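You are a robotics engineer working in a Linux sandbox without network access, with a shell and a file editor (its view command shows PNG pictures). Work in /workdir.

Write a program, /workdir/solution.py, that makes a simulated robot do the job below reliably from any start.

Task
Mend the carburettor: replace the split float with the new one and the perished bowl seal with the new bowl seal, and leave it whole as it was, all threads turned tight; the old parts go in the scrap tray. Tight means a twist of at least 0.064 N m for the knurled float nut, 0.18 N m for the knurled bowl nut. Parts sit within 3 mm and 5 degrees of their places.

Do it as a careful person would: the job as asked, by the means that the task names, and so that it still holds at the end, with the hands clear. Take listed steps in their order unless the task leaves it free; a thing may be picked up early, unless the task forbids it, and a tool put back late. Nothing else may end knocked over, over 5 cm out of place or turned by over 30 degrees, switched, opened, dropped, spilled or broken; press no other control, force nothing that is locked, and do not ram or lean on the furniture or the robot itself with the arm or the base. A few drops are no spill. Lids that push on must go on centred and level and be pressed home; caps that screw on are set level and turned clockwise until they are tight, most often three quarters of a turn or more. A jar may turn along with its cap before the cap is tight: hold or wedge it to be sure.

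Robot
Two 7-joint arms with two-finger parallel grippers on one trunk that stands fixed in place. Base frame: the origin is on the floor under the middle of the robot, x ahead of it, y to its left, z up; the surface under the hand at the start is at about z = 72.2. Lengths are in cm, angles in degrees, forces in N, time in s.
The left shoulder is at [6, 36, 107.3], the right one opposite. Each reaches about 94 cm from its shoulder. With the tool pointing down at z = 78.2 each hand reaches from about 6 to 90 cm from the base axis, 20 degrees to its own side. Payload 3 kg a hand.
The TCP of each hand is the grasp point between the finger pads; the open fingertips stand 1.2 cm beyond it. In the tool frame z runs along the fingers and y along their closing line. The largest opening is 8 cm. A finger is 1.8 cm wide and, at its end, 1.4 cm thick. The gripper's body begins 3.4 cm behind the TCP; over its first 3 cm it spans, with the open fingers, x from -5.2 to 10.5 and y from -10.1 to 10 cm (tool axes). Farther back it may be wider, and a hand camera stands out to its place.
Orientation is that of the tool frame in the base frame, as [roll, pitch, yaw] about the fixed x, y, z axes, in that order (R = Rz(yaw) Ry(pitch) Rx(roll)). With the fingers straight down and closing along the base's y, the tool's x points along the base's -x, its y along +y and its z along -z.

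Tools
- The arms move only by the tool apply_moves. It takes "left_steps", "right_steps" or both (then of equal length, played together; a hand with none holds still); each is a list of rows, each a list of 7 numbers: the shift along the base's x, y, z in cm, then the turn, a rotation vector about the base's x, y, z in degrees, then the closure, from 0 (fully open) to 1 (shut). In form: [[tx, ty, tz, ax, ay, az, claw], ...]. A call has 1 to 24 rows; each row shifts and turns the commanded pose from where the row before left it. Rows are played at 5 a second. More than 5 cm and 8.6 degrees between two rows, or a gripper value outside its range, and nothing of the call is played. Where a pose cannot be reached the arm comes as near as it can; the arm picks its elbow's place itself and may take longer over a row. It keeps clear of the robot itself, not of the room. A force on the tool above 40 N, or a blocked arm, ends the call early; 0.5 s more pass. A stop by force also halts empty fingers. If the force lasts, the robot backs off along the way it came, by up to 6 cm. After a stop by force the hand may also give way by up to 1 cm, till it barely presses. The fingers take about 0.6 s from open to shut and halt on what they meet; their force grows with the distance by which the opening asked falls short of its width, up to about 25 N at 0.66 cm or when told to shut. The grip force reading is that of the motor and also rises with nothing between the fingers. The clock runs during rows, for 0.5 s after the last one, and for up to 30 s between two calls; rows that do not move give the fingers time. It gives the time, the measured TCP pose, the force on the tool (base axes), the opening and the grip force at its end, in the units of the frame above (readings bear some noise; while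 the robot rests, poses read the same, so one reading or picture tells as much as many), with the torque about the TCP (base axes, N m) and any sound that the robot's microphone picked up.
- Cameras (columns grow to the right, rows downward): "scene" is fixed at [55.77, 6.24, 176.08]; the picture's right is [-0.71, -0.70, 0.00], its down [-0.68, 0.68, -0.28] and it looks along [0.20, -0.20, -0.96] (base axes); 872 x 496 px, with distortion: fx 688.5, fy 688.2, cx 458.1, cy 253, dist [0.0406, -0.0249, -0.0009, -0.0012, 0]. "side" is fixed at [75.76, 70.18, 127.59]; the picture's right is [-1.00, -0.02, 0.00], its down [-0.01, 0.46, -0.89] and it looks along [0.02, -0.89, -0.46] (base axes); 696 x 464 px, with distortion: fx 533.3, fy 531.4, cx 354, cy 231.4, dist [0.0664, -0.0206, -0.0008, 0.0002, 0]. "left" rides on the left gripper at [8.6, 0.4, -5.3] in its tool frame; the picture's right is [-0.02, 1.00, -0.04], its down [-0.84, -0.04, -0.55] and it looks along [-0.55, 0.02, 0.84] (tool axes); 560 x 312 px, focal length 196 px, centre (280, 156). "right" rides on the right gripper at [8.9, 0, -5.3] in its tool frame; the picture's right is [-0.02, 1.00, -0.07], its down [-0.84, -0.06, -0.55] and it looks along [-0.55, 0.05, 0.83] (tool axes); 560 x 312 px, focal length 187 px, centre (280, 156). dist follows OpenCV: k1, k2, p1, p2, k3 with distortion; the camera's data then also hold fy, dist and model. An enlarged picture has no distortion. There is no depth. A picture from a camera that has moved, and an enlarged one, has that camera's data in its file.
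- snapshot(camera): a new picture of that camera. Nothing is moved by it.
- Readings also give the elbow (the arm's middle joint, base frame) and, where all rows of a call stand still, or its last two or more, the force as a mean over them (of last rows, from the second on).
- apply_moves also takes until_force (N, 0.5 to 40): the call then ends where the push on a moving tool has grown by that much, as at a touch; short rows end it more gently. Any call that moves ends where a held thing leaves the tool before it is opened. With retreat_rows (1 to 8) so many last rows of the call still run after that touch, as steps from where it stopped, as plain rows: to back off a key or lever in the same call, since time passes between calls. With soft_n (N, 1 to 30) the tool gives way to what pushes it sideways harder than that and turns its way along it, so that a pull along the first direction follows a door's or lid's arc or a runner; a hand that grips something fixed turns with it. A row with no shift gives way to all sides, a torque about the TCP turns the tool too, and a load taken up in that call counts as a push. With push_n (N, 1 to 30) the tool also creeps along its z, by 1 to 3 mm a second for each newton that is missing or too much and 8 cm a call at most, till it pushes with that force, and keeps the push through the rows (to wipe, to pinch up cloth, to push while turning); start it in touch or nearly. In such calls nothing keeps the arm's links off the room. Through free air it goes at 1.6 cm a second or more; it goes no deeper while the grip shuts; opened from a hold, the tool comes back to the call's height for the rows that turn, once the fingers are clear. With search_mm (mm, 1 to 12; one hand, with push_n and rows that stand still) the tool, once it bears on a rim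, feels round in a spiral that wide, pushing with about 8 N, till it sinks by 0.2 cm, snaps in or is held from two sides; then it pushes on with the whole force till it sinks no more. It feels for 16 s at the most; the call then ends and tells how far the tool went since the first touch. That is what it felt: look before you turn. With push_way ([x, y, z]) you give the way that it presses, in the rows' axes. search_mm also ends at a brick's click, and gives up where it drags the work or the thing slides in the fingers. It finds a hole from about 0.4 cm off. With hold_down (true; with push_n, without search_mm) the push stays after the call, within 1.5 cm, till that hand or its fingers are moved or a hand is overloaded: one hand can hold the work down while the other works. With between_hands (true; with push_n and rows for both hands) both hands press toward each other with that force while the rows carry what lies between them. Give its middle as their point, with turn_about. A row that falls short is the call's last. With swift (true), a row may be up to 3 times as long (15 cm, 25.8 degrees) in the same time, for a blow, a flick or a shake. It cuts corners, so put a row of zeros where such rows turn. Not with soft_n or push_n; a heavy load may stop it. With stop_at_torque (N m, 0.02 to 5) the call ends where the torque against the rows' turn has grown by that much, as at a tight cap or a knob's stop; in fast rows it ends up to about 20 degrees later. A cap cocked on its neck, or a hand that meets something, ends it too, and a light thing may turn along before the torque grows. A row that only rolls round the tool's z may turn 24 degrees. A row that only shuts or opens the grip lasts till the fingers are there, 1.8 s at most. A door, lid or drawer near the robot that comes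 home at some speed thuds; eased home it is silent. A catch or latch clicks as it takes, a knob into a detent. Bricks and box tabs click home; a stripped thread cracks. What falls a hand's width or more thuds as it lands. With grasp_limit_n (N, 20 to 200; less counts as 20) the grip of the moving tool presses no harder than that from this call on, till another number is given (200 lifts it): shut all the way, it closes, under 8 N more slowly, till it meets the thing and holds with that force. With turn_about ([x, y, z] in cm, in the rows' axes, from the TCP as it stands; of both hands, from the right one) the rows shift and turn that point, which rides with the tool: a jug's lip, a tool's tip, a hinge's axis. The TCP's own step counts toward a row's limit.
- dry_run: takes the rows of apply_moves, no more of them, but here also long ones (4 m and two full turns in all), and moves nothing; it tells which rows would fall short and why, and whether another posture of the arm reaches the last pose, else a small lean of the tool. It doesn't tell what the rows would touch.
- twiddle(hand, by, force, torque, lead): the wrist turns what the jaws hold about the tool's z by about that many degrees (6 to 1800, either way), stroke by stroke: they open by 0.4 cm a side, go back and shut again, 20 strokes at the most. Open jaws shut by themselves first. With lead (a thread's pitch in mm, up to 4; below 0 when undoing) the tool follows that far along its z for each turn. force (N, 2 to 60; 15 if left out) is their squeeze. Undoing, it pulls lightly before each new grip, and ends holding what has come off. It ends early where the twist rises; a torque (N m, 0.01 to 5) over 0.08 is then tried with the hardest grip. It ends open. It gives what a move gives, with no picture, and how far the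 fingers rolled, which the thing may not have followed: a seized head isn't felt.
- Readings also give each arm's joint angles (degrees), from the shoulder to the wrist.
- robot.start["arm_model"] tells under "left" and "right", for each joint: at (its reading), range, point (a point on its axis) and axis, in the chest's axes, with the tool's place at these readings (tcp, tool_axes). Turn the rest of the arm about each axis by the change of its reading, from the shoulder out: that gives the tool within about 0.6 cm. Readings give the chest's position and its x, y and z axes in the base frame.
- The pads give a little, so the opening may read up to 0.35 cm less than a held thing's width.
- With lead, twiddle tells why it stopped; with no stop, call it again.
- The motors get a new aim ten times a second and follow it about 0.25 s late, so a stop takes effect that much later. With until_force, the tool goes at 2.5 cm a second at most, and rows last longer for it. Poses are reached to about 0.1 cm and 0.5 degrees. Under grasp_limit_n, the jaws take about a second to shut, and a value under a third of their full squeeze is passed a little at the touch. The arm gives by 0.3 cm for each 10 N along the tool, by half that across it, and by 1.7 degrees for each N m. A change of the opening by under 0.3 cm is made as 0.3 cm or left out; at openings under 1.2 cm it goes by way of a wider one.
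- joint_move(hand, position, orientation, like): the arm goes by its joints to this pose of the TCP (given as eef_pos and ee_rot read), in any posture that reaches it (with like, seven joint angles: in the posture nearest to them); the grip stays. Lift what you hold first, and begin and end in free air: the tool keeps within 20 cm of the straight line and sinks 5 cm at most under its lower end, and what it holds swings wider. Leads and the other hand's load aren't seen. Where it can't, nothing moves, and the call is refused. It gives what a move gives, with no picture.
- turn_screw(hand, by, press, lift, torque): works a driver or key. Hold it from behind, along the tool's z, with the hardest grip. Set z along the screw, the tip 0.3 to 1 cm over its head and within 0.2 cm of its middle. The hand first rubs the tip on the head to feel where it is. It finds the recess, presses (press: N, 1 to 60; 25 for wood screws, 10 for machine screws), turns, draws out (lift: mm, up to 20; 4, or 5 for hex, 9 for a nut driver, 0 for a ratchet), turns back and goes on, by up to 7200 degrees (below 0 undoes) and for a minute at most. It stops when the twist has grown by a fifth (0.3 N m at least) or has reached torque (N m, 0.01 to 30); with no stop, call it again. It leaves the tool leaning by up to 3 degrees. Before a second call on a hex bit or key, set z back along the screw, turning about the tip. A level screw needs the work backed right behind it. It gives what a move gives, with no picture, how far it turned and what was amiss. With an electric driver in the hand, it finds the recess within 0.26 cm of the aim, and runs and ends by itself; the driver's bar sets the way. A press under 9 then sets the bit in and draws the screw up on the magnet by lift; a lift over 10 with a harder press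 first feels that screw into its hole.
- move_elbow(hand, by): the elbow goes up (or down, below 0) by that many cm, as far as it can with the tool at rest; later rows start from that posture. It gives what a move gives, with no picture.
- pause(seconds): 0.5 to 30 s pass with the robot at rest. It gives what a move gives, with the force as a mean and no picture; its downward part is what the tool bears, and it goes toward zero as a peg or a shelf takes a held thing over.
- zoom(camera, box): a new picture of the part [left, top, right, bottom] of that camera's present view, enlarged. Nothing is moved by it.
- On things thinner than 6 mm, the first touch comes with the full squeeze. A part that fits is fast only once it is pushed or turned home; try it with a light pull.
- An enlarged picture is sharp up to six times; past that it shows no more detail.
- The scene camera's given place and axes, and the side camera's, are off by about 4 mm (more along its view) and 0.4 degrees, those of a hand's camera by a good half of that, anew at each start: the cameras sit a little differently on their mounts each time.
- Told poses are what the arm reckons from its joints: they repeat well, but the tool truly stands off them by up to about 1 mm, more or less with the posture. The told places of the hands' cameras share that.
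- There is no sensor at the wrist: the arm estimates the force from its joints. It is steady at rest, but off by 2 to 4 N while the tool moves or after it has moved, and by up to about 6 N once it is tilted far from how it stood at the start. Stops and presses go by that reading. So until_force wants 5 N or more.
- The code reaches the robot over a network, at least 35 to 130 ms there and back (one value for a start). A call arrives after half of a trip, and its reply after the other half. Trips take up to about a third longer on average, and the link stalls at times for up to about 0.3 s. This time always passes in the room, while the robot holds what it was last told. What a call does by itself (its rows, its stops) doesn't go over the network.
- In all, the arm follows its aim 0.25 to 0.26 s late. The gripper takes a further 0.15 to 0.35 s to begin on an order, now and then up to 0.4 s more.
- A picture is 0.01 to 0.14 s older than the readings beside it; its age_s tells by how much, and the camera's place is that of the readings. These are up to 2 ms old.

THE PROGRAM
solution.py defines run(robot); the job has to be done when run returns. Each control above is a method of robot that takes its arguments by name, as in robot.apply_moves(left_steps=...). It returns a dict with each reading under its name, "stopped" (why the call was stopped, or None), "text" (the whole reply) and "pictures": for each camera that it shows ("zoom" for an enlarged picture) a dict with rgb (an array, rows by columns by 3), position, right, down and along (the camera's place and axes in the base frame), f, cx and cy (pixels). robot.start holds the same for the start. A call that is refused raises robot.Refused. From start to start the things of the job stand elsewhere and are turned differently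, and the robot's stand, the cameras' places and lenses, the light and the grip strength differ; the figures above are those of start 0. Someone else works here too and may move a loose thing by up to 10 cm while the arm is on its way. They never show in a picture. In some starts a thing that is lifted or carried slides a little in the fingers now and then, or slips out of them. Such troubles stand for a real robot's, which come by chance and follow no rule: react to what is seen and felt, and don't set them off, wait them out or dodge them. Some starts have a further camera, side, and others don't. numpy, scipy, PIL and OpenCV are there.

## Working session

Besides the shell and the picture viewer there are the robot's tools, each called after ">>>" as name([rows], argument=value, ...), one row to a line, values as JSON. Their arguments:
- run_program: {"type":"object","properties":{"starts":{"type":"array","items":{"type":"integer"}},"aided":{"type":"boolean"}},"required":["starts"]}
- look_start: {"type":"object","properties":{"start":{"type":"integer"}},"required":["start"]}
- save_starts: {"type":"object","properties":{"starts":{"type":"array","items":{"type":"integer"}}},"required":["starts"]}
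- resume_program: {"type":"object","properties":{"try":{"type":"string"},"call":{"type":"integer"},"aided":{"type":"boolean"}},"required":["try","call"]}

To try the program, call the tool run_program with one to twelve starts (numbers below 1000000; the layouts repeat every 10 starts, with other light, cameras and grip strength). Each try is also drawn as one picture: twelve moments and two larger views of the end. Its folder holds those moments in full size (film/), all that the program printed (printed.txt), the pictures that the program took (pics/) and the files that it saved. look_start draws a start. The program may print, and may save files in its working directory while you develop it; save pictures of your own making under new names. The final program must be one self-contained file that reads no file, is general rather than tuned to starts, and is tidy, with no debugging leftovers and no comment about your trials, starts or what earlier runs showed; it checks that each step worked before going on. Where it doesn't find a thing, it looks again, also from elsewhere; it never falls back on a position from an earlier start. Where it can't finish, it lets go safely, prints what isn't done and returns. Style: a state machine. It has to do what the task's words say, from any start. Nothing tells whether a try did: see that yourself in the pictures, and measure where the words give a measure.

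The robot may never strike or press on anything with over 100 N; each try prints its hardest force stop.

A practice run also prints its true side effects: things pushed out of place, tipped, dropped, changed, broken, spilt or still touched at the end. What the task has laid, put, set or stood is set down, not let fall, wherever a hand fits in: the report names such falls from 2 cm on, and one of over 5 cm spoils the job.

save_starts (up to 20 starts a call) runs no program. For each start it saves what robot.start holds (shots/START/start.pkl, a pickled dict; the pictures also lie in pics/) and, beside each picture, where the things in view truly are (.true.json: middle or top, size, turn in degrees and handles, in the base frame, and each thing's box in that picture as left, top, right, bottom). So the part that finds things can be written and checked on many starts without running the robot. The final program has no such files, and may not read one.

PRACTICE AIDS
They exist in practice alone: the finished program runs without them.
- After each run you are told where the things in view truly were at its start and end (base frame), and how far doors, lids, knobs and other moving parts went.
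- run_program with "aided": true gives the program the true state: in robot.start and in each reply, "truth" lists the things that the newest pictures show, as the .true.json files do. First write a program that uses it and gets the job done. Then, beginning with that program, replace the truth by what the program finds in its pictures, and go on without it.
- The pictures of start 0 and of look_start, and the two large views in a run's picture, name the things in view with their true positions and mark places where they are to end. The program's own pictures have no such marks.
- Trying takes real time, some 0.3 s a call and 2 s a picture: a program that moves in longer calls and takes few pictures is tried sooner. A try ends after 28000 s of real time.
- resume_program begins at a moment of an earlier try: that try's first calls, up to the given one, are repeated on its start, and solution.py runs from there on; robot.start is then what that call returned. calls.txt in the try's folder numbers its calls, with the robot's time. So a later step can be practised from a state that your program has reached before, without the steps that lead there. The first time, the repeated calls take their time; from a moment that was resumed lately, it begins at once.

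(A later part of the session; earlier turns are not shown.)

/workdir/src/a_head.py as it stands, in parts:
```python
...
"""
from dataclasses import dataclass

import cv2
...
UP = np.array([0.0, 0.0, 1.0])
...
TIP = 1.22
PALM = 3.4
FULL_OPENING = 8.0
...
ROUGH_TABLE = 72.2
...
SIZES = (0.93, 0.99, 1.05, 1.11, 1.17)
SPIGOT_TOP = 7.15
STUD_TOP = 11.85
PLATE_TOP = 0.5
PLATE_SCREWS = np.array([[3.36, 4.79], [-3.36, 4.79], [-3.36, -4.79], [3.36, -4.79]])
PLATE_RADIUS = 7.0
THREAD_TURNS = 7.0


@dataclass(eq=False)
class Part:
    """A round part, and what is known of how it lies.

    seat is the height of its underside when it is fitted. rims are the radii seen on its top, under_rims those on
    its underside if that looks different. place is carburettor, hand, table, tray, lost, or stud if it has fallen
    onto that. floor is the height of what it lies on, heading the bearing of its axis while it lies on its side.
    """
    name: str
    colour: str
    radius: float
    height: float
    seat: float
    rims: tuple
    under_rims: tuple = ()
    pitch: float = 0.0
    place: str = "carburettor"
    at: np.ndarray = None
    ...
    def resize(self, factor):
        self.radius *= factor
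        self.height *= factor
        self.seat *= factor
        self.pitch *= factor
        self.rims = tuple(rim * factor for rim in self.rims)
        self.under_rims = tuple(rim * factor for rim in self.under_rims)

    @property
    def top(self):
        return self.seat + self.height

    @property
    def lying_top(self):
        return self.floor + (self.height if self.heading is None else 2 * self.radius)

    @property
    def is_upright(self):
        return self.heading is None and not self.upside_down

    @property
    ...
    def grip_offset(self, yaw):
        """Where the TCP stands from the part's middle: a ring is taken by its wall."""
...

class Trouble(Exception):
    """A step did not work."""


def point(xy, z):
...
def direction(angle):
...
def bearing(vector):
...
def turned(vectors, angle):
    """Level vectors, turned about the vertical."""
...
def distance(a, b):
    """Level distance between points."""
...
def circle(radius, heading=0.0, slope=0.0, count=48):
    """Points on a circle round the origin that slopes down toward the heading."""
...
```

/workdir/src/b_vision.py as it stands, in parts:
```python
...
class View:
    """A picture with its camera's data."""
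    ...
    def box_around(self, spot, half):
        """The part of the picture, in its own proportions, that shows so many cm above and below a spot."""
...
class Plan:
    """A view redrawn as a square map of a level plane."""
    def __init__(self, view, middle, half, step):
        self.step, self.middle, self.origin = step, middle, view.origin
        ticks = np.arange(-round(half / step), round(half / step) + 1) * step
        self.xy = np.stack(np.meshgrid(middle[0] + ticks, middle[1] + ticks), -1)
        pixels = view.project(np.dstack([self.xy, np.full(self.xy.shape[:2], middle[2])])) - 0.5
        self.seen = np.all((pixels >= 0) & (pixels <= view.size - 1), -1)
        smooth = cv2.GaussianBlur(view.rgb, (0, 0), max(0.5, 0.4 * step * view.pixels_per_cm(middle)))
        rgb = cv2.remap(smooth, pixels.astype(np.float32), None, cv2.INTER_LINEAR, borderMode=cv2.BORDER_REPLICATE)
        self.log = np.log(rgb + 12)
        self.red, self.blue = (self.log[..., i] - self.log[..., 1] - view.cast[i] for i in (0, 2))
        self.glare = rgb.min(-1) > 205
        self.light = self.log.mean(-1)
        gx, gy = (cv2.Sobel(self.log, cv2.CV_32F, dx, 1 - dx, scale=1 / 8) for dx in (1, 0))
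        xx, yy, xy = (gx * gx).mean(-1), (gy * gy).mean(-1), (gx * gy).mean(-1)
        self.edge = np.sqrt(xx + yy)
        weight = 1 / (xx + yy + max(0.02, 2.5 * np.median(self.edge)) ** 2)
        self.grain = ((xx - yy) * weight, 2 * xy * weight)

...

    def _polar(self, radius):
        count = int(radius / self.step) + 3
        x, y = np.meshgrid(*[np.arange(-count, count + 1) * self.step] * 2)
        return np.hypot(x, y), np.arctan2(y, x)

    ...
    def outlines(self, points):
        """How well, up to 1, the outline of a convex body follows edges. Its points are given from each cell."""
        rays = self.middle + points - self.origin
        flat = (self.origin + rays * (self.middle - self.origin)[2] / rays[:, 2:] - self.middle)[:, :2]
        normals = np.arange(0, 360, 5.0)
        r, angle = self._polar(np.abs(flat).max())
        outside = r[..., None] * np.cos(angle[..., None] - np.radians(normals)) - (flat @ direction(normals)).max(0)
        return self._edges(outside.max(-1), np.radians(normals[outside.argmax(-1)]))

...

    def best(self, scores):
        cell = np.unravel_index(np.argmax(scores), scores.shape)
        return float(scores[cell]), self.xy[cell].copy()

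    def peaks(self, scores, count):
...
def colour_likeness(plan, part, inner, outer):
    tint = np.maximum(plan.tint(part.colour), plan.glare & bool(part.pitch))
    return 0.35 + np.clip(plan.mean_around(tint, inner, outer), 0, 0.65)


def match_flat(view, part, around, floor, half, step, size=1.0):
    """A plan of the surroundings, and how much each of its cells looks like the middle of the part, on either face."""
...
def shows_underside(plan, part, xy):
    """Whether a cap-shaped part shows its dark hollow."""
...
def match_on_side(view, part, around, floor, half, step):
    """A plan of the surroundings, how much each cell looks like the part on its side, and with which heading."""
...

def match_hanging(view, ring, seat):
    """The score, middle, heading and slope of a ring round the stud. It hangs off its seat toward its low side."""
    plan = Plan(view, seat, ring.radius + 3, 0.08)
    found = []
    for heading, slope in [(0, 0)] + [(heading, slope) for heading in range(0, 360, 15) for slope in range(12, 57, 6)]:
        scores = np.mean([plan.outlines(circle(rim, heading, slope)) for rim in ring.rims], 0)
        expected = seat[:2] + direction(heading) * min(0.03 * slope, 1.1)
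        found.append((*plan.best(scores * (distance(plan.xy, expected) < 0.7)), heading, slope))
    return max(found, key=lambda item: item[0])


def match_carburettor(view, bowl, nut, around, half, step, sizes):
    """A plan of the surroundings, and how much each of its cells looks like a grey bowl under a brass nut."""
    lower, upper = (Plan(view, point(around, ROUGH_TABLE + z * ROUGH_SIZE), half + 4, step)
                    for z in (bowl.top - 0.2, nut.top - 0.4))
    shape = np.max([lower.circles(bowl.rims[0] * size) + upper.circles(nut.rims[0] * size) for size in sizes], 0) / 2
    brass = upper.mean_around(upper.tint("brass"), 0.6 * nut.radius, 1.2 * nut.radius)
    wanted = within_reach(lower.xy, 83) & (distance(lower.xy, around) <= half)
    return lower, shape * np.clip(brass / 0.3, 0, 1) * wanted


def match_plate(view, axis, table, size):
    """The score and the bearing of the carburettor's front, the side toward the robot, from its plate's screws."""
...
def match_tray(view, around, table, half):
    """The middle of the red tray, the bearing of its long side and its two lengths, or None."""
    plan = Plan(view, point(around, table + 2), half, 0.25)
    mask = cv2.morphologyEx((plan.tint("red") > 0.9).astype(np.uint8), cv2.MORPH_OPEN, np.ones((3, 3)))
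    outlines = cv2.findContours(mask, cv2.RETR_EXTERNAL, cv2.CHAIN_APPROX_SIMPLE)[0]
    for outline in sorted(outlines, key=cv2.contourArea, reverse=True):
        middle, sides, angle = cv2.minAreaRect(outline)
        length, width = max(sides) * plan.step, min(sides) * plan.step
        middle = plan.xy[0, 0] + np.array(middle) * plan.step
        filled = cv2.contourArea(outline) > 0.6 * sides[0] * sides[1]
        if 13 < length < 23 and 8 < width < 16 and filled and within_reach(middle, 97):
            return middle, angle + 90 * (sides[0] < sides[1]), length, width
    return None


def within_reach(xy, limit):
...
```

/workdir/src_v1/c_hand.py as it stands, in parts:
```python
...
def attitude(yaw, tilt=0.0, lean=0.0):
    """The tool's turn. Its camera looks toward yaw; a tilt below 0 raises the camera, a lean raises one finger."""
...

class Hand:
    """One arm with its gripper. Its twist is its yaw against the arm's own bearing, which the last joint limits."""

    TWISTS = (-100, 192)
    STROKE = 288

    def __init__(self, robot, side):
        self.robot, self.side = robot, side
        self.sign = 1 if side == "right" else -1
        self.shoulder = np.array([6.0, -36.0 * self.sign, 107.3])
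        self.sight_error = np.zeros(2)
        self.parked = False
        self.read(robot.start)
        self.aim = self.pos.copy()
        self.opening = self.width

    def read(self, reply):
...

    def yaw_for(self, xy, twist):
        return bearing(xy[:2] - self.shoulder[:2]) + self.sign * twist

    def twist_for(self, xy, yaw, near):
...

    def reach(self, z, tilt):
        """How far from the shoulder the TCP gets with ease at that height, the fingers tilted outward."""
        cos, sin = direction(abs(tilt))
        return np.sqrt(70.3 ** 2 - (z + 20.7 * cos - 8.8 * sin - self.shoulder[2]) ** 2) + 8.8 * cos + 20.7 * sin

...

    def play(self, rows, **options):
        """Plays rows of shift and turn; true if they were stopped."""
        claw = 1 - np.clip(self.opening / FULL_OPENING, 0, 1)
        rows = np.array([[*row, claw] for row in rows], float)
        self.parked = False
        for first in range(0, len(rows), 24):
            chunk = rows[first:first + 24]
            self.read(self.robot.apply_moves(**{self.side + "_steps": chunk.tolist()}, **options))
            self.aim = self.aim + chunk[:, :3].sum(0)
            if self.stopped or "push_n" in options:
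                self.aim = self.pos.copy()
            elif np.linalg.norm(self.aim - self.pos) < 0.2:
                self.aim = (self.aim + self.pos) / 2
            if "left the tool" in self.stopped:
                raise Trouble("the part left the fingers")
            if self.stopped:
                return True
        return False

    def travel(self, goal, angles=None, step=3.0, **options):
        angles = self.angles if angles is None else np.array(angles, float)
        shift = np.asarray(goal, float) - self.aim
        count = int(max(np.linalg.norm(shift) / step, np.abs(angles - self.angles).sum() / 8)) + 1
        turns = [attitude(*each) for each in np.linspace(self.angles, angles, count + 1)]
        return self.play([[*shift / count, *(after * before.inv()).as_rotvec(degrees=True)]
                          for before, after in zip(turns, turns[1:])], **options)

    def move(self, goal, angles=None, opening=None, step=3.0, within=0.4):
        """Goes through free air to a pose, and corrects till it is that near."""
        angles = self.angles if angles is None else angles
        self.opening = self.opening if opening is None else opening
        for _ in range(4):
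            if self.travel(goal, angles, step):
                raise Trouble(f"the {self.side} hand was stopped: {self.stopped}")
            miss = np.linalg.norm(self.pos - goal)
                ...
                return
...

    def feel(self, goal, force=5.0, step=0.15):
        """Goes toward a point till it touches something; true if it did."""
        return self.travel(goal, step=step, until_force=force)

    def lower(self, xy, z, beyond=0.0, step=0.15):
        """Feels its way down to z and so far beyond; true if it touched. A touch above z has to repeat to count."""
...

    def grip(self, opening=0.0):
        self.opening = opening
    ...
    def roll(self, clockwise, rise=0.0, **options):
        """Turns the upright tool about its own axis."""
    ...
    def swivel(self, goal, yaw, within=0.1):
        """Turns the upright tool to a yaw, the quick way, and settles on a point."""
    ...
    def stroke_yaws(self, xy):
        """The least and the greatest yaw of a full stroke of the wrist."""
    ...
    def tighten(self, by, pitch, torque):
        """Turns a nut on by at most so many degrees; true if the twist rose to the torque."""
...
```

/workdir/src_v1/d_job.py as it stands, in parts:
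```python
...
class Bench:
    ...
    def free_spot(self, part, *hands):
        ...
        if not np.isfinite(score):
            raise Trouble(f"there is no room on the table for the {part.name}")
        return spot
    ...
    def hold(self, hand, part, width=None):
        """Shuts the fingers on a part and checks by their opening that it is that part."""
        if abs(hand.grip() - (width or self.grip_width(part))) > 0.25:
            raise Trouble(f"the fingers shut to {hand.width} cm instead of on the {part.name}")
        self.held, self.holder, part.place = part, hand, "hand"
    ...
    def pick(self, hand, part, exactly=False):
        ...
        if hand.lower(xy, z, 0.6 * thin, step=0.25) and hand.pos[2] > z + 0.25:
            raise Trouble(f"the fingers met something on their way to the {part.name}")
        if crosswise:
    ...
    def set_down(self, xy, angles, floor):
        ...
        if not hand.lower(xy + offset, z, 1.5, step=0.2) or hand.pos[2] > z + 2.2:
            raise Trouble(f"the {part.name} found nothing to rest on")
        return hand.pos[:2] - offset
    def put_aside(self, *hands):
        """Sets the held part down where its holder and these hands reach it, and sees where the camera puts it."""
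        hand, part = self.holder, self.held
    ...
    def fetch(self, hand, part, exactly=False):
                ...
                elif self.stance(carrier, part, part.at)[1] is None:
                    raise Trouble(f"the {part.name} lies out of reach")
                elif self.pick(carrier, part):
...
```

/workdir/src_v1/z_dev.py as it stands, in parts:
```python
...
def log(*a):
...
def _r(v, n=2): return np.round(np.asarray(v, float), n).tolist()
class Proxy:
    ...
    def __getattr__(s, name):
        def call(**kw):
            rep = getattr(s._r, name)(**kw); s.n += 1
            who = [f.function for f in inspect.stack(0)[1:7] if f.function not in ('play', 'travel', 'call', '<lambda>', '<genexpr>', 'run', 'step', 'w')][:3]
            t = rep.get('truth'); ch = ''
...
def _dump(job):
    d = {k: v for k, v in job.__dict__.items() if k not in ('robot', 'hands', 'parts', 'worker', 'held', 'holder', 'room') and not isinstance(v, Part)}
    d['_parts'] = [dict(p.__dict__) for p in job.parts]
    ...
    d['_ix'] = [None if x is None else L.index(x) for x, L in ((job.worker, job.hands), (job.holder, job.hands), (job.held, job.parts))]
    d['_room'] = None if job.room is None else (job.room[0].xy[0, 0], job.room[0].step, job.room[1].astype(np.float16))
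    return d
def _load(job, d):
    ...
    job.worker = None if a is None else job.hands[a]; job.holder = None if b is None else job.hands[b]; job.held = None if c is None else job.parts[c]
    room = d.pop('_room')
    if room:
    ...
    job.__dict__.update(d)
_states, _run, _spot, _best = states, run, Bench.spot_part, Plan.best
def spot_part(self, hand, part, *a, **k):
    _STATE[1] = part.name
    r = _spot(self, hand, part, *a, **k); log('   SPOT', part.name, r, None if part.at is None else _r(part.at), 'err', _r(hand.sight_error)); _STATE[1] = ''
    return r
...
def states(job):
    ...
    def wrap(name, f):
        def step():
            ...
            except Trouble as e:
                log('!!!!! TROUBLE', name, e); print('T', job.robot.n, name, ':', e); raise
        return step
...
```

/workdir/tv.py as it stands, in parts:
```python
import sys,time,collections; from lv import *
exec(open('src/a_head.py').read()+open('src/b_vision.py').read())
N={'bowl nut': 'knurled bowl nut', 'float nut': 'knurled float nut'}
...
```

```bash
cd /workdir && python3 - <<'E'
s=open('src/b_vision.py').read()
s=s.replace("        self.glare = rgb.min(-1) > 205\n","")
s=s.replace('''    tint = np.maximum(plan.tint(part.colour), plan.glare & bool(part.pitch))
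''','''    """A weight up to 1 for the part's colour round each cell. A shiny nut shows its colour only near its edges."""
    spread = 1 + 2 * round(0.25 / plan.step) * bool(part.pitch)
    tint = cv2.dilate(plan.tint(part.colour), np.ones((spread, spread)))
''')
old=s[s.index('def match_hanging'):s.index('def match_carburettor')]
new='''def match_hanging(view, ring, seat):
    """The score and the middle of a ring that lies round the stud, at whatever slope."""
    plan = Plan(view, seat, ring.radius + 2.5, 0.1)
    poses = [(0, 0)] + [(heading, slope) for heading in range(0, 360, 20) for slope in (12, 24, 34, 42, 50)]
    scores = np.max([np.mean([plan.outlines(circle(rim, *pose)) for rim in ring.rims], 0) for pose in poses], 0)
    return plan.best(scores * (distance(plan.xy, seat) < 2))


'''
s=s.replace(old,new)
open('src/b_vision.py','w').write(s)
E
python3 tv.py 030 036 038 039 | grep nut | cut -c1-170; cat t_scene.py | head -40; grep -h "feel<press_seal" runs/038*/log.txt | head -5 | cut -c1-230
```

```text
('bowl nut', 0) 25 flat [0.65 0.68 0.75 0.8 ] err 0.5 under 0 f-s [0.04 0.27] side [0.48 0.58 0.66] err 0.4 ('036_start6', 95)
('bowl nut', 90) 2 flat [0.43 0.43 0.44 0.46] err 0.71 under 0 f-s [-0.18 -0.15] side [0.61 0.61 0.61] err 0.35 ('039_start4', 90)
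('bowl nut', 180) 6 flat [0.69 0.69 0.84 0.94] err 0.16 under 6 f-s [0.06 0.4 ] side [0.54 0.56 0.63] err 0.19 ('039_start2', 96)
('float nut', 0) 24 flat [0.89 0.9  0.93 0.96] err 0.55 under 0 f-s [0.23 0.32] side [0.59 0.65 0.72] err 0.43 ('038_start2', 159)
('float nut', 90) 2 flat [0.38 0.39 0.43 0.48] err 1.19 under 0 f-s [-0.32 -0.2 ] side [0.68 0.69 0.71] err 0.56 ('039_start2', 192)
('float nut', 180) 2 flat [0.91 0.91 0.91 0.91] err 0.47 under 0 f-s [0.27 0.28] side [0.63 0.63 0.64] err 0.46 ('039_start4', 306)
import pickle, json, glob, sys, time
exec(open('src/a_head.py').read()+open('src/b_vision.py').read())
from mont import mont
bowl=Part('bowl','grey',2.55,3.9,6.55,(2.45,0.36)); nut=Part('nut','brass',1.18,1.5,10.88,(1.15,0.85))
fl=Part('f','grey',1.95,1.5,7.17,(1.93,0.55)); seal=Part('s','green',2.66,0.38,6.2,(2.66,2.22))
ims=[]
for n in range(int(sys.argv[1]),int(sys.argv[2])):
    st = pickle.load(open(f'shots/{n}/start.pkl','rb'))
    T={}
    for f in glob.glob(f'shots/{n}/pics/*.true.json'):
        for o in json.load(open(f))['things']: T[o['name']]=o
    v=View(st['pictures']['scene']); t=time.time()
    s,c,k=match_carburettor(v,bowl,nut,(72,0),42,0.2)
    out=f"{n} carb {s:.2f} {distance(c,T['float bowl']['centre']):.1f} k{k}/{T['float bowl']['size'][0]/5.1:.2f}"
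    for p,nm in ((fl,'new float'),(seal,'new bowl seal')):
        if nm not in T: continue
        pl,sc=match_part(v,p,(72,0),72.2,50,0.15,T['float bowl']['size'][0]/5.1)
        sc=sc*within_reach(pl.xy,88)
        s,q=pl.best(sc); s2,q2=pl.best(sc*(distance(pl.xy,q)>3))
        out+=f" | {nm} {s:.2f} err {distance(q,T[nm]['centre']):.1f} 2nd {s2:.2f}"
    tr=match_tray(v,(72,0),72.2,65)
    out+=f" | tray {None if tr is None else (round(float(distance(tr[0],T['carb scrap']['top'])),1), round((tr[1]-T['carb scrap']['yaw']+90)%180-90), round(tr[2],1), round(tr[3],1))} {T['carb scrap']['size']}" if 'carb scrap' in T else str(tr)
    tz=T['new bowl seal']['foot_top_z'][0]; k=T['float bowl']['size'][0]/5.1
    s,a=match_plate([v],c,tz,k)
    print(out, f"plate {s:.2f} {a-(T['float bowl']['yaw']+270):.0f}", round(time.time()-t,1))
pic=json.load(open('runs/002_start0/pics/003_zoom.json')); pic['rgb']=cv2.imread('runs/002_start0/pics/003_zoom.png')[...,::-1]
pl=Plan(View(pic),point((71.2,-14.6),72.75),8,0.03)
sp=pl.mean_around(pl.light,0,0.3)-pl.mean_around(pl.light,0.5,0.8)
for i in range(5):
    s,q=pl.best(sp); sp=sp*(distance(pl.xy,q)>1); print(round(s,2), turned(q-(71.2,-14.6),-165).round(2))
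242 446.9 feel<press_seal<g R n24 d[-0.01, 0.02, -2.87] o4.8 {'until_force': 29} p [74.61, -3.31, 79.76] a [124.1, -35.4, -0.2] F [-1.8, 1.1, 4.2] w 4.89 g 0.1 stopped in row 24 (right hand): TOUCH; the commanded pose now lies on 
283 525.6 feel<press_seal<g R n24 d[-0.0, -0.01, -2.87] o4.8 {'until_force': 29} p [74.6, -3.32, 79.71] a [123.7, -35.1, 0.0] F [-10.8, -4.6, 26.8] w 4.83 g 0.0  
284 526.6 feel<press_seal<g R n2 d[-0.0, -0.0, -0.24] o4.8 {'until_force': 29} p [74.6, -3.31, 79.7] a [123.7, -35.2, -0.0] F [-13.2, -6.4, 32.3] w 4.83 g 0.0  
326 609.9 feel<press_seal<g R n24 d[-0.01, -0.01, -2.79] o4.8 {'until_force': 29} p [74.56, -3.16, 79.75] a [124.0, -35.1, -0.2] F [-2.2, 2.7, 2.6] w 4.83 g 0.0 stopped in row 24 (right hand): TOUCH; the commanded pose now lies on
368 692.5 feel<press_seal<g R n24 d[-0.01, -0.0, -2.88] o4.8 {'until_force': 29} p [74.55, -3.35, 79.72] a [123.9, -35.5, 0.1] F [-1.9, -0.7, 4.8] w 4.89 g 0.1 stopped in row 24 (right hand): TOUCH; the commanded pose now lies on 
```

```bash
cd /workdir && python3 - <<'E'
s=open('src/a_head.py').read()
s=s.replace("from dataclasses import dataclass\n","from collections import Counter\nfrom dataclasses import dataclass\nfrom itertools import cycle, product\n")
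s=s.replace("PLATE_RADIUS = 7.0\nTHREAD_TURNS = 7.0\n","PLATE_SIDES = np.array([8.4, 11.2])\nTHREAD_TURNS = 7.0\n\nTRAY_FLOOR = 0.4\nTRAY_RIM = 2.3\n")
s=s.replace('''class Trouble(Exception):''','''@dataclass
class Rectangle:
    """A level rectangle whose first side has the bearing along."""
    middle: np.ndarray
    along: float
    sides: np.ndarray

    def holds(self, xy, margin=0.0):
        return np.all(np.abs(turned(xy - self.middle, -self.along)) < self.sides / 2 - margin)

    def border(self):
        ticks = np.linspace(-0.5, 0.5, 13)
        points = [*product(ticks, (-0.5, 0.5)), *product((-0.5, 0.5), ticks)]
        return self.middle + turned(points * self.sides, self.along)


class Trouble(Exception):''')
open('src/a_head.py','w').write(s)

s=open('src/b_vision.py').read()
s=s.replace('''"""The middle of the red tray, the bearing of its long side and its two lengths, or None."""''','''"""The rectangle of the red tray, its long side first, or None."""''')
s=s.replace("return middle, angle + 90 * (sides[0] < sides[1]), length, width","return Rectangle(middle, angle + 90 * (sides[0] < sides[1]), np.array([length, width]))")
s=s.replace('''        rays = self.middle + points - self.origin
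        flat = (self.origin + rays * (self.middle - self.origin)[2] / rays[:, 2:] - self.middle)[:, :2]
''','''        flat = self.shadow(self.middle + points) - self.middle[:2]
''')
s=s.replace('''    def _polar(self, radius):''','''    def shadow(self, points):
        """Where points off the plane appear on the plan."""
        rays = points - self.origin
        return (self.origin + rays * (self.middle - self.origin)[2] / rays[:, 2:])[:, :2]

    def _polar(self, radius):''')
open('src/b_vision.py','w').write(s)

s=open('src/c_hand.py').read()
s=s.replace('''class Hand:''','''def hand_shape(opening):
    """Points on the gripper's fingers, rails, camera and wrist, in the tool frame."""
    inner, outer = opening / 2, opening / 2 + 1.4
    boxes = [((-0.9, 0.9), (-outer, -inner, inner, outer), (TIP, -1)),
             ((-3.4, 0, 3.4), np.linspace(-10, 10, 9), (-PALM, -6.4)),
             (np.linspace(-5.2, 10.5, 7), (-3, 0, 3), (-PALM, -6.4))]
    wrist = [circle(6, count=8) - back * UP for back in (10, 14, 18, 22)]
    return np.vstack([list(product(*box)) for box in boxes] + wrist)


class Hand:''')
s=s.replace("        self.parked = False\n        self.read(robot.start)","        self.parked = False\n        self.least_width = 0.0\n        self.read(robot.start)")
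old=s[s.index('    def reach(self, z, tilt):'):s.index('    def play(')]
s=s.replace(old,'''    def spare_reach(self, spots, angles=(0, 0, 0)):
        """How much farther than to these points the arm would stretch with ease."""
        along = attitude(*angles).apply(UP)
        outward = (spots - self.shoulder) * (1, 1, 0)
        outward = outward - np.multiply.outer(outward @ along, along)
        wrist = spots - 20.7 * along - 8.8 * outward / np.linalg.norm(outward, axis=-1, keepdims=True)
        return 70.3 - np.linalg.norm(wrist - self.shoulder, axis=-1)

''')
s=s.replace('''    def yaw_for(self, xy, twist):''','''    @property
    def twist(self):
        return self.sign * (self.yaw - self.yaw_for(self.pos, 0))

    def yaw_for(self, xy, twist):''')
s=s.replace('''            if "left the tool" in self.stopped:
                raise Trouble("the part left the fingers")
            if self.stopped:
                return True
        return False
''','''            if self.least_width and self.width < self.least_width:
                raise Trouble("the part slipped out of the fingers")
            if self.stopped:
                return "left the tool" not in self.stopped
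        return False
''').replace('"""Plays rows of shift and turn; true if they were stopped."""','"""Plays rows of shift and turn; true if the hand met something. Its opening tells whether a part is lost."""')
old=s[s.index('    def travel('):s.index('    def move(')]
s=s.replace(old,'''    def follow(self, poses, step, **options):
        """Goes through poses, each a point and angles, in even rows."""
        poses = np.vstack([np.r_[self.aim, self.angles], poses])
        legs = np.diff(poses, axis=0)
        lengths = np.maximum(np.linalg.norm(legs[:, :3], axis=1) / step, np.abs(legs[:, 3:]).sum(1) / 8)
        marks = np.r_[0, np.cumsum(lengths + 1e-6)]
        ticks = np.linspace(0, marks[-1], int(marks[-1]) + 2)
        poses = np.column_stack([np.interp(ticks, marks, column) for column in poses.T])
        turns = [(attitude(*after[3:]) * attitude(*before[3:]).inv()).as_rotvec(degrees=True)
                 for before, after in zip(poses, poses[1:])]
        return self.play(np.hstack([np.diff(poses[:, :3], axis=0), turns]), **options)

''')
s=s.replace("if self.travel(goal, angles, step):","if self.follow(np.r_[goal, angles], step):")
s=s.replace("return self.travel(goal, step=step, until_force=force)","return self.follow(np.r_[goal, self.angles], step, until_force=force)")
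s=s.replace('''    def grip(self, opening=0.0):''','''    def feel_round(self):
        """Feels for the way down in a small spiral."""
        self.play([[0] * 6] * 2, push_n=8, search_mm=3)

    def grip(self, opening=0.0):''')
open('src/c_hand.py','w').write(s)
E
git_rm=1; mv src/d_job.py src_v1/d_job_old.py; mv src/e_main.py src_v1/e_main_old.py
cat > src/d_bench.py <<'E'
# ---------------------------------------------------------------- the bench: what lies where, and where there is room

class Bench:
    TILTS = (0, -8, -14, -20, -26, -32, -38, 10, 20)
    TIPPING = (23, -45)

    def __init__(self, robot):
        self.robot = robot
        self.hands = [Hand(robot, "left"), Hand(robot, "right")]
        self.bowl_nut = Part("bowl nut", "brass", 1.18, 1.5, 10.88, (1.15, 0.85), (1.12, 0.35), pitch=0.1)
        self.washer = Part("fibre washer", "red", 0.82, 0.4, 10.45, (0.82, 0.4))
        self.bowl = Part("float bowl", "grey", 2.54, 3.9, 6.55, (2.35, 0.32), (2.54, 2.15))
        self.float_nut = Part("float nut", "brass", 0.93, 1.0, 8.8, (0.9, 0.5), pitch=0.14)
        self.old_float = Part("split float", "brass", 1.93, 1.5, 7.17, (1.93, 0.55))
        self.old_seal = Part("perished bowl seal", "grey", 2.66, 0.38, 6.2, (2.66, 2.22))
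        self.new_float = Part("new float", "grey", 1.93, 1.5, 7.17, (1.93, 0.55), place="lost")
        self.new_seal = Part("new bowl seal", "green", 2.66, 0.38, 6.2, (2.66, 2.22), place="lost")
        self.parts = [self.bowl_nut, self.washer, self.bowl, self.float_nut,
                      self.old_float, self.old_seal, self.new_float, self.new_seal]
        self.worker = self.axis = self.front = self.tray = self.room = None
        self.table, self.size = ROUGH_TABLE, 1.0
        self.height = self.bowl_nut.top * max(SIZES) + 1.5
        self.held = self.holder = self.bulk = None

    @property
    def plate(self):
        return Rectangle(self.axis, self.front, PLATE_SIDES * self.size)

    @property
    def stud_top(self):
        return self.table + STUD_TOP * self.size

    @property
    def cruise(self):
        """The height at which an empty hand clears everything."""
        return self.table + self.height + 4.5

    def nearest_hand(self, xy):
        return min(self.hands, key=lambda hand: distance(xy, hand.shoulder))

    def lying_about(self, but):
        return [part for part in self.parts if part is not but and part.place in ("table", "tray")]

    def hang(self, part):
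        """How far under the TCP the underside of a held part is, gripped so that the palm clears the stud."""
        under_palm = STUD_TOP * self.size + 0.25 - PALM - part.seat
        return TIP if part.is_thin else max(TIP + 0.15, TIP + part.height - 1.9, under_palm)

    def obstacles(self, but):
        """Upright cylinders round all things but one part, as rows of x, y, radius and height."""
        body = self.size * np.array([(5.2, 5.8), (2.7, SPIGOT_TOP), (0.5, STUD_TOP)])
        return np.array([(*self.axis, *cylinder) for cylinder in body]
                        + [(*self.axis, part.radius, part.top) for part in self.parts if part.place == "carburettor"]
                        + [(*part.at, part.radius, part.lying_top) for part in self.lying_about(but)]
                        + [(*xy, 0.5, TRAY_RIM) for xy in self.tray.border()]
                        + [(*xy, 0.4, PLATE_TOP) for xy in self.plate.border()])

    def clearance(self, hand, part, xy, angles):
        """The least gap between the open hand, down at a part, and the other things; minus infinity out of reach."""
        tcp = point(xy + part.grip_offset(angles[0]), part.floor + self.hang(part))
        if hand.spare_reach(tcp + self.table * UP, angles) < 0:
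            return -np.inf
        things = self.obstacles(part)
        points = (tcp + attitude(*angles).apply(hand_shape(part.grip_width + 2)))[:, None]
        level = (points[..., 2] < things[:, 3] + 0.3) & (things[:, 3] > part.floor + 0.1)
        return np.min(distance(points, things) - things[:, 2], where=level, initial=10)

    def stance(self, hand, part, xy, wanted=0, tilts=TILTS, crosswise=False):
        """The gap left and the angles, near a wanted twist, with which the hand best takes or leaves a part there."""
        twists = range(-90, 181, 10)
        if part.heading is not None:
            twists = [hand.twist_for(xy, part.heading + turn, 45) for turn in range(0, 360, 90)]
        choices = []
        for twist, tilt in product(twists, tilts):
            if (-10 if crosswise else -60 if tilt else -95) <= twist <= 185:
                yaw = hand.yaw_for(xy, twist)
                gap = min(self.clearance(hand, part, xy, (yaw - hand.sign * turn, tilt, 0))
                          for turn in (0, 45, 90)[:1 + 2 * crosswise])
                effort = 0.15 * abs(tilt) + 2 * (tilt > 0) + 0.003 * abs(twist - (175 if tilt < 0 else wanted))
                choices.append((8 * min(gap, 0.6) + min(gap, 4) / 3 - effort, gap, (yaw, tilt, 0)))
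        return max(choices)[1:]

    def tipping_yaw(self, hand, part, xy, heading):
        """The yaw with which the hand has the room to tip a part over there, or None."""
        yaw = hand.yaw_for(xy, 90)
        turn = 0 if heading is None else (heading - yaw + 90) % 180 - 90
        room = min(self.clearance(hand, part, xy, (yaw + turn, tilt, 0)) for tilt in (0, *self.TIPPING))
        return yaw + turn if room > 1.5 and abs(turn) < 45 else None

    def free_spots(self, part, *hands):
        """Clear spots on the table that the hands reach, the best first: in from its edge, with a free way to them."""
        plan, gap = self.room
        xy = plan.xy
        far = distance(xy, self.axis)
        gap = np.min([gap, far - 11 * self.size, distance(xy, self.tray.middle) - self.tray.sides[0] / 2], 0)
        for other in self.lying_about(part):
            gap = np.minimum(gap, distance(xy, other.at) - (7 if self.bowl in (part, other) else other.radius + 1))
        toward_edge = (xy - self.axis) @ direction(self.front)
        scores = 10 + np.minimum(gap, 7) - 0.04 * far - 0.12 * np.maximum(toward_edge - 4, 0)
        for hand in hands:
            spare = hand.spare_reach(np.dstack([xy, np.full(far.shape, self.table + TIP)]))
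            scores = (scores - 0.1 * np.maximum(5 - spare, 0)) * (spare > 1)
        return [spot for score, spot in plan.peaks(scores * (gap > 3.5) * (toward_edge < 14), 40) if score > 0]


E
cat > src/e_handling.py <<'E'
# ---------------------------------------------------------------- finding, taking and carrying parts

class Handling(Bench):
    SURE = 0.6
    LIKELY = 0.42

    # ---- moving about

    def rise(self, hand):
        if hand.pos[2] < self.cruise - 0.5:
            hand.move(point(hand.pos, self.cruise), step=2.5)

    def park(self, hand):
        if not hand.parked:
            self.rise(hand)
            rest = np.array([40, -42 * hand.sign, 105.0])
            hand.move(rest, (hand.yaw_for(rest, 0), 0, 0), step=4.5)
            hand.parked = True

    def park_all(self):
        for hand in self.hands:
            self.park(hand)

    def hover(self, hand, xy, angles, opening=None):
        """Brings an empty hand over a place, the other out of the way."""
        self.park(self.hands[hand is self.hands[0]])
        self.rise(hand)
        hand.move(point(xy, self.cruise), angles, opening)

    def low_path(self, xy, angles):
        """Poses that keep the held part as low as the things on its way allow. It turns away from the carburettor."""
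        hand = self.holder
        here, there = np.r_[hand.pos, hand.angles], np.r_[xy[:2], hand.pos[2], angles]

        def turn_at(spot):
            return np.linspace(*(np.r_[spot, end[3] + hand.yaw_for(spot, 0) - hand.yaw_for(end, 0), end[4:]]
                                 for end in (here, there)), 12)

        def ease(turn):
            spare = min(hand.spare_reach(point(pose, self.table + 4), pose[3:]) for pose in turn)
            return min(distance(turn[0], self.axis), 19) + 10 * min(spare, 0)

        turn = max((turn_at(spot) for spot in np.linspace(here[:3], there[:3], 13)), key=ease)
        poses = np.vstack([np.linspace(here, turn[0], 30), turn, np.linspace(turn[-1], there, 30)])
        things = self.obstacles(self.held)
        shape = np.vstack([hand_shape(hand.width), self.bulk])
        heights = []
        for pose in poses:
            points = (point(pose, 0) + attitude(*pose[3:]).apply(shape))[:, None]
            over = distance(points, things) < things[:, 2] + 1.5 + 0.2 * things[:, 3]
            heights.append(np.max(np.maximum(over * things[:, 3], 1.5) + 0.9 - points[..., 2]))
        poses[:, 2] = self.table + np.max(heights - 2.5 * distance(poses[:, None], poses), 1)
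        return poses

    def carry(self, xy, angles):
        hand = self.holder
        for _ in range(3):
            poses = self.low_path(xy, angles)
            if poses[0, 2] > hand.pos[2] + 0.5:
                hand.move(poses[0, :3])
            if hand.follow(poses, 4.0):
                raise Trouble(f"the {hand.side} hand was stopped: {hand.stopped}")
            if np.linalg.norm(hand.pos - poses[-1, :3]) < 0.6 and np.abs(hand.angles - angles).max() < 2:
                return
            hand.aim = hand.pos.copy()
        raise Trouble(f"the {hand.side} hand does not reach {np.round(xy, 1)}")

    # ---- looking

    def look(self, camera):
        return View(self.robot.snapshot(camera=camera)["pictures"][camera])

    def look_closer(self, camera, spot, half, wide=None):
        box = (wide or self.look(camera)).box_around(spot, half)
        return View(self.robot.zoom(camera=camera, box=box)["pictures"]["zoom"])

    def unclaimed(self, plan, part):
        """The cells of a plan that show neither the carburettor nor another part that this one could be taken for."""
        if part.floor > TRAY_RIM:
            return np.abs(distance(plan.xy, self.axis) - part.radius - 1) < 1
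        free = np.ones(plan.seen.shape, bool)
        for z, radius in ((0, 4.5), (3, 4.5), (5, 4.5), (7, 2.5), (9, 2.5), (10.5, 2), (12, 1)):
            middle, edge = plan.shadow(point(self.axis, self.table) + self.size * np.array([(0, 0, z), (radius, 0, z)]))
            free &= distance(plan.xy, middle) > distance(edge, middle)
        for other in self.lying_about(part):
            if other.is_ring == part.is_ring:
                free &= distance(plan.xy, other.at) > 1.5
        return free

    def sightings(self, view, part, around, half, step, count=1):
        """The likeliest places of a part in a view, the best first: score, middle, whether upside down, heading."""
        floor = self.table + part.floor
        plan, scores = match_flat(view, part, around, floor, half, step)
        found = [(score, xy, bool(part.under_rims) and shows_underside(plan, part, xy), None)
                 for score, xy in plan.peaks(scores * self.unclaimed(plan, part) * within_reach(plan.xy, 92), count)]
        if found[0][0] < self.SURE and not part.is_thin:
            plan, scores, headings = match_on_side(view, part, around, floor, half, step)
            found += [(score, xy, False, plan.at(headings, xy))
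                      for score, xy in plan.peaks(scores * self.unclaimed(plan, part) * within_reach(plan.xy, 92), count)]
        return sorted(found, key=lambda item: -item[0])

    def spot_part(self, hand, part):
        """Looks for a part from over its last known place, notes how it lies if it is seen, and gives the score."""
        wide = self.look(hand.side)
        error = turned(hand.sight_error, hand.yaw)

        def examine(xy):
            close = self.look_closer(hand.side, point(xy, self.table + part.lying_top), part.radius + 4, wide)
            return self.sightings(close, part, xy, 2.5, 0.07)[0]

        found = [examine(part.at + error)]
        if found[0][0] < self.SURE and part.floor < TRAY_RIM:
            found += [examine(xy) for _, xy, _, _ in self.sightings(wide, part, part.at, 14, 0.12, 2)[:3]]
        score, xy, upside_down, heading = max(found, key=lambda item: item[0])
        if score < self.LIKELY:
            part.place = "lost"
            return score
        part.at, part.upside_down, part.heading = xy - error, upside_down, heading
        part.place = "tray" if self.tray.holds(part.at, part.radius - 0.4) else "table"
        if part.floor < TRAY_RIM:
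            part.floor = TRAY_FLOOR * (part.place == "tray") + PLATE_TOP * self.plate.holds(part.at)
        return score

    def look_for(self, part, xy, floor=0.0):
        """Takes a hand's camera over a place to look for a part there, and gives the score."""
        hand = self.nearest_hand(xy)
        part.at, part.floor, part.heading = xy, floor, None
        yaw = hand.yaw_for(xy, 0)
        beyond = max(1 - hand.spare_reach(point(xy, self.cruise)), 0)
        if 4 < distance(xy, self.axis) < 18 or beyond:
            toward = yaw + 180 if beyond else bearing(self.axis - xy)
            yaw = hand.yaw_for(xy, np.clip(hand.twist_for(xy, toward, 45), -90, 180))
        self.hover(hand, xy - beyond * direction(hand.yaw_for(xy, 0)), (yaw, 0, 0), FULL_OPENING)
        return self.spot_part(hand, part)

    def places_to_look(self, part, last):
        """Where a part was last, where the scene camera sees its like, and all round the carburettor."""
        if last is not None:
            yield last
        self.park_all()
        wide = self.look("scene")
        found = []
        for side in (-28, 0, 28):
            middle = self.axis + direction(self.front + 90) * side
            view = self.look_closer("scene", point(middle, self.table), 23, wide)
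            found += self.sightings(view, part, middle, 28, 0.12, 3)
        places = []
        for _, xy, _, _ in sorted(found, key=lambda item: -item[0]):
            if all(distance(xy, other) > 4 for other in places):
                places.append(xy)
        yield from places[:3]
        yield from (self.axis + 9 * direction(self.front + angle) for angle in (0, 70, -70, 140, -140))

    def search_table(self, part):
        """Looks for a lost part all over the table; true if it is found."""
        doubtful = []
        for xy in self.places_to_look(part, part.at):
            score = self.look_for(part, xy)
            if score >= self.SURE:
                return True
            if score >= self.LIKELY:
                doubtful.append((score, *part.at))
        if doubtful:
            self.look_for(part, np.array(max(doubtful)[1:]))
        return part.place != "lost"

    # ---- taking and leaving

    def hold(self, hand, part, width=None):
        """Shuts the fingers on a part and checks by their opening that it is that part."""
        if abs((hand.grip() if hand.opening else hand.width) - (width or part.grip_width)) > 0.25:
            part.place, part.at = "lost", hand.pos[:2]
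            raise Trouble(f"the fingers shut to {hand.width} cm instead of on the {part.name}")
        self.held, self.holder, part.place, part.floor = part, hand, "hand", 0.0
        hand.least_width = hand.width - 0.3
        underside = point(-part.grip_offset(hand.yaw), -self.hang(part)) + np.vstack([circle(part.radius), 0 * UP])
        self.bulk = hand.rot.inv().apply(underside)

    def release(self, place, at=None, opening=None):
        hand, part = self.holder, self.held
        self.held = self.holder = None
        part.place, part.at, hand.least_width = place, at, 0.0
        hand.grip(opening or hand.width + 0.9)

    def approach(self, hand, part, angles, opening):
        """Hovers over a part and has a last look at it; true if it lies as was thought."""
        at, was_upright, heading = part.at, part.is_upright, part.heading or 0
        self.hover(hand, at + part.grip_offset(angles[0]), angles, opening)
        if self.spot_part(hand, part) < self.LIKELY:
            return False
        turn = ((part.heading or 0) - heading + 90) % 180 - 90
        return distance(part.at, at) < 1 and part.is_upright == was_upright and abs(turn) <= 20

    def pick(self, hand, part, angles, crosswise=False):
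        """Grips a part that lies about; false if it has turned out to lie otherwise.

        A first squeeze crosswise to the final grip sets it exactly on the tool's axis.
        """
        yaw, tilt, _ = angles
        opening = min(part.grip_width + 2, FULL_OPENING)
        if not self.approach(hand, part, (yaw - 90 * hand.sign * crosswise, tilt, 0), opening):
            return False
        xy = part.at + part.grip_offset(yaw)
        z = self.table + part.floor + self.hang(part) + 0.006 * abs(tilt)
        hand.move(point(xy, self.table + part.lying_top + TIP + 1.2), step=2, within=0.15)
        if hand.lower(xy, z, 0.8 * part.is_thin, step=0.25) and hand.pos[2] > z + 0.65:
            raise Trouble(f"the fingers met something on their way to the {part.name}")
        if crosswise:
            z = hand.pos[2] if part.is_thin else z
            hand.grip()
            across = direction(hand.yaw + 90)
            xy = xy + across * ((hand.pos[:2] - xy) @ across)
            hand.grip(opening)
            hand.move(point(xy, z + 0.3), angles, within=0.06)
            hand.lower(xy, z, 0.6 * part.is_thin)
        by_faces = part.heading is not None and abs((part.heading - yaw) % 180 - 90) < 45
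        self.hold(hand, part, by_faces * (part.height - 0.05))
        return True

    def set_down(self, xy, angles, floor=0.0):
        """Lowers the held part till it rests with its middle at xy, and gives where that is."""
        hand, part = self.holder, self.held
        bulk = attitude(*angles).apply(self.bulk)
        tcp = point(xy - bulk[:, :2].mean(0), self.table + floor + self.hang(part))
        self.carry(tcp, angles)
        if hand.pos[2] > tcp[2] + 4:
            hand.move(tcp + 3.5 * UP, step=2)
        if not hand.lower(tcp, tcp[2], 1.2, step=0.2) or hand.pos[2] > tcp[2] + 2.5:
            raise Trouble(f"the {part.name} found nothing to rest on")
        return xy + (hand.pos - tcp)[:2]

    def resting_place(self, *hands):
        """A spot for the held part and the angles to leave it with. One that is not upright gets room to be tipped."""
        hand, part = self.holder, self.held
        for spot in self.free_spots(part, hand, *hands):
            if part.is_upright:
                gap, angles = self.stance(hand, part, spot, hand.twist, [self.level_tilt()])
                if gap > 1:
                    return spot, angles
            elif all(self.tipping_yaw(hand, part, spot, hand.yaw_for(spot, twist)) is not None for twist in (75, 105)):
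                return spot, (hand.yaw_for(spot, 90 * (hand.width > part.grip_width - 0.3)), 0, 0)
        raise Trouble(f"there is no room on the table for the {part.name}")

    def level_tilt(self):
        """The hand's tilt with which the held part is level."""
        return min(range(-44, 24, 2), key=lambda tilt: np.ptp(attitude(0, tilt).apply(self.bulk)[:, 2]))

    def put_aside(self, *hands):
        """Sets the held part down where its holder and these hands reach it, and sees where the camera puts it."""
        hand, part = self.holder, self.held
        spot, angles = self.resting_place(*hands)
        spot = self.set_down(spot, angles)
        squashed = part.is_ring and hand.width > 1
        self.release("table", spot, squashed * (2 * part.radius + 1.2))
        self.rise(hand)
        seen = self.spot_part(hand, part) >= self.SURE and distance(part.at, spot) < 0.8
        if seen and hand is self.worker and angles[1] == 0 and part.is_upright and part is not self.bowl:
            hand.sight_error += 0.5 * turned(part.at - spot, -hand.yaw)

    def tip_over(self, part):
        """Turns a fallen part over by a quarter, always the same way round, or first takes it where there is room."""
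        hand = self.nearest_hand(part.at)
        yaw = self.tipping_yaw(hand, part, part.at, part.heading)
        if yaw is None or part.floor:
            self.shift(part)
        elif self.approach(hand, part, (yaw, 0, 0), part.grip_width + 1.6):
            before, after = ((yaw, tilt, 0) for tilt in self.TIPPING)
            middle = point(part.at, self.table + part.lying_top / 2)
            depth = UP * max(1.8 - part.lying_top / 2, 0.3)
            tcp = middle - attitude(*before).apply(depth)
            hand.move(tcp + (part.lying_top + 1) * UP, before, within=0.15)
            hand.lower(tcp, tcp[2], step=0.25)
            self.hold(hand, part)
            hand.move(tcp + 1.5 * UP)
            hand.move(middle + 1.5 * UP - attitude(*after).apply(depth), after)
            hand.lower(hand.pos, self.table + 1)
            self.release("table", middle[:2])
            self.hover(hand, part.at, (yaw, 0, 0))
            self.spot_part(hand, part)

    def shift(self, part, *hands):
        """Takes a part from an awkward place to a better one."""
        hand = max(self.hands, key=lambda each: min(self.stance(each, part, part.at)[0], 0.6)
                   - 0.001 * distance(part.at, each.shoulder))
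        gap, angles = self.stance(hand, part, part.at)
        if gap < -2:
            raise Trouble(f"the {part.name} lies out of reach")
        if self.pick(hand, part, angles):
            self.put_aside(*hands)

    def fetch(self, hand, part, twist=0, exactly=False):
        """Gets a part that lies about into that hand, upright."""
        for _ in range(16):
            if self.held is part and self.holder is hand:
                return
            if self.held is part:
                self.put_aside(hand)
            elif part.place == "lost":
                break
            elif not part.is_upright:
                self.tip_over(part)
            else:
                gap, angles = self.stance(hand, part, part.at, twist, [0], exactly)
                if gap > 0.8 and not part.floor:
                    self.pick(hand, part, angles, exactly)
                else:
                    self.shift(part, hand)
        raise Trouble(f"the {part.name} could not be picked up")


E
cat > src/f_repair.py <<'E'
# ---------------------------------------------------------------- the steps of the job

class Repair(Handling):

    def __init__(self, robot):
        super().__init__(robot)
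        self.lookouts = cycle([None, *self.hands])

    # ---- getting to know the bench

    def survey(self):
        """Finds the carburettor, the tray, the new parts and the free table: by the scene camera, else by a hand's."""
        self.park_all()
        hand = next(self.lookouts)
        if hand:
            hand.move(np.array([55, -10 * hand.sign, 104.0]), (0, 0, 0), FULL_OPENING)
        camera = hand.side if hand else "scene"
        wide = self.look(camera)
        plan, scores = match_carburettor(wide, self.bowl, self.bowl_nut, (70, 0), 45, 0.2, SIZES)
        found = []
        for _, xy in plan.peaks(scores, 3):
            close = self.look_closer(camera, point(xy, self.table + 5), 11, wide)
            near, likeness = match_carburettor(close, self.bowl, self.bowl_nut, xy, 2, 0.15, SIZES)
            score, xy = near.best(likeness)
            plate, front = max(match_plate(close, xy, self.table, size) for size in SIZES)
            found.append((score + plate, xy, front))
        score, self.axis, self.front = max(found, key=lambda item: item[0])
        self.tray = match_tray(wide, self.axis, self.table, 60)
        if score < 0.9 or self.tray is None:
            raise Trouble("the carburettor or the scrap tray is not in sight")
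        self.worker = self.nearest_hand(self.axis)
        for part in (self.new_float, self.new_seal):
            maps = [match_flat(wide, part, self.axis, self.table, 45, 0.15, size) for size in SIZES[1:-1]]
            score, xy = max((plan.best(scores * self.unclaimed(plan, part) * within_reach(plan.xy, 88))
                             for plan, scores in maps), key=lambda item: item[0])
            part.place, part.at = ("table", xy) if score > self.SURE else ("lost", None)
        self.map_room(wide)

    def map_room(self, view):
        """Notes for each spot round the carburettor how far it is from any edge or thing that will stay."""
        plan = Plan(view, point(self.axis, self.table), 50, 0.5)
        bare = (plan.edge < max(0.06, 4 * np.median(plan.edge[plan.seen]))) & plan.seen
        for part in self.lying_about(None):
            bare |= distance(plan.xy, part.at) < part.radius + 2.5
        bare |= distance(plan.xy, self.axis) < 11
        gap = cv2.distanceTransform(bare.astype(np.uint8), cv2.DIST_L2, 5) * plan.step
        regions = cv2.connectedComponents((gap > 2).astype(np.uint8))[1]
        self.room = plan, gap * (regions == plan.at(regions, self.axis))

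    def measure(self):
        """Finds the axis from two opposite sides, then the heights of the nut and of the table by touch."""
        hand, nut = self.worker, self.bowl_nut
        found = []
        for view in self.opposite_views(11, 6.5):
            plan, scores = match_carburettor(view, self.bowl, nut, self.axis, 4.5, 0.1, np.geomspace(0.8, 1.4, 17))
            found.append(plan.best(scores))
        if min(score for score, _ in found) < 0.25:
            raise Trouble("the hand camera does not see the bowl nut")
        error = np.mean([xy for _, xy in found], 0) - self.axis
        self.axis, self.tray.middle = self.axis + error, self.tray.middle + error
        hand.move(point(self.axis, self.table + self.height + TIP), opening=0)
        top = self.touch_height(self.axis, self.table + 9)
        spots = self.free_spots(nut, hand)
        if not spots:
            raise Trouble("there is no free table in sight")
        self.hover(hand, spots[0], self.stance(hand, nut, spots[0], tilts=[0])[1])
        hand.move(point(spots[0], top - nut.top * min(SIZES) + TIP + 1), step=2)
        table = self.touch_height(spots[0], self.table - 3)
        if not 0.85 < (top - table) / nut.top < 1.25:
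            raise Trouble("what was touched is not as high as the carburettor")
        self.table, self.height, self.size = table, top - table, (top - table) / nut.top
        for part in self.parts:
            part.resize(self.size)

    def opposite_views(self, height, half):
        """Close views of the carburettor from two sides, whose errors cancel."""
        hand = self.worker
        for twist in (180, 0):
            self.hover(hand, self.axis, (hand.yaw_for(self.axis, twist), 0, 0), opening=0)
            yield self.look_closer(hand.side, point(self.axis, self.table + height), half)

    def touch_height(self, xy, lowest):
        if not self.worker.lower(xy, lowest + TIP):
            raise Trouble("nothing was there to touch")
        return self.worker.pos[2] - TIP

    def find_new_parts(self):
        for part in (self.new_float, self.new_seal):
            if part.place == "lost" and not self.search_table(part):
                raise Trouble(f"the {part.name} was not found")

    def locate(self, part):
        """Finds a part if it is lost. It may have fallen onto the stud, beside it, or anywhere on the table."""
        if part.place != "lost":
            return
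        last = part.at
        if last is not None and distance(last, self.axis) < 10 and self.search_carburettor(part, 0.62):
            return
        part.at = last
        if not self.search_table(part) and not self.search_carburettor(part, 0.45):
            part.at = None
            raise Trouble(f"the {part.name} was not found")

    def search_carburettor(self, part, least_score):
        """Looks and feels for a lost part on top of the carburettor; true if it is there."""
        hand = self.worker
        if part.is_ring:
            found = self.ring_on_stud(part)[0] > least_score
        elif part.radius < 1.5 and self.look_for(part, self.axis, part.seat) > least_score:
            return True
        else:
            self.straddle(part, hand.yaw_for(self.axis, 0))
            found = abs(hand.grip() - part.grip_width) < 0.25
            hand.grip(max(hand.width, part.grip_width) + 1.2)
        part.place = "stud" if found else "lost"
        return found

    # ---- working on the stud

    def seat_height(self, part):
        """The height of the TCP that holds a fitted part."""
        return self.table + part.seat + self.hang(part)

    def straddle(self, part, yaw):
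        """Lowers the open fingers round a part's seat."""
        hand, z = self.worker, self.seat_height(part)
        self.hover(hand, self.axis, (yaw, 0, 0), 1.2 * part.grip_width + 1.3)
        hand.move(point(self.axis, self.table + self.height + TIP + 1.2), within=0.1)
        if hand.lower(self.axis, z, 0.6 * part.is_thin, step=0.3) and hand.pos[2] > z + 0.35:
            raise Trouble(f"the fingers met something on their way to the {part.name}")

    def is_home(self, part):
        """Feels with the fingertips, close by the stud, whether a part's top is at its height."""
        hand, top = self.worker, self.table + part.top
        above = point(self.axis, max(self.stud_top, top) + TIP + 0.7)
        if distance(hand.pos, self.axis) > 0.5:
            self.hover(hand, self.axis, (hand.yaw_for(self.axis, 0), 0, 0))
        hand.move(above + UP, step=2)
        hand.grip(max(part.radius, 1.1 * self.size))
        hand.move(above, within=0.08)
        if not hand.lower(self.axis, top + TIP + 0.6, step=0.4):
            hand.lower(self.axis, top + TIP, 0.9)
        error = hand.pos[2] - TIP - top
        self.rise(hand)
        part.place = "carburettor" if abs(error) < 0.25 else "stud"
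        return part.place == "carburettor"

    def is_on_thread(self):
        """Pulls lightly at the held nut."""
        return self.worker.feel(self.worker.pos + 0.7 * UP, force=6.5, step=0.1)

    def unscrew(self, nut):
        """Undoes a nut stroke by stroke. The grips on it also tell exactly where the axis is."""
        hand = self.worker
        start = hand.stroke_yaws(self.axis)[0]
        lead = nut.pitch * hand.STROKE / 360
        opening = nut.grip_width + 1.2
        self.straddle(nut, start + 180)
        if nut is self.bowl_nut and nut.place == "carburettor":
            for yaw in (start + 180, start + 90):
                hand.swivel(point(self.axis, self.seat_height(nut)), yaw)
                self.grip_nut(nut, 1.0)
                hand.grip(opening)
        for stroke in range(24):
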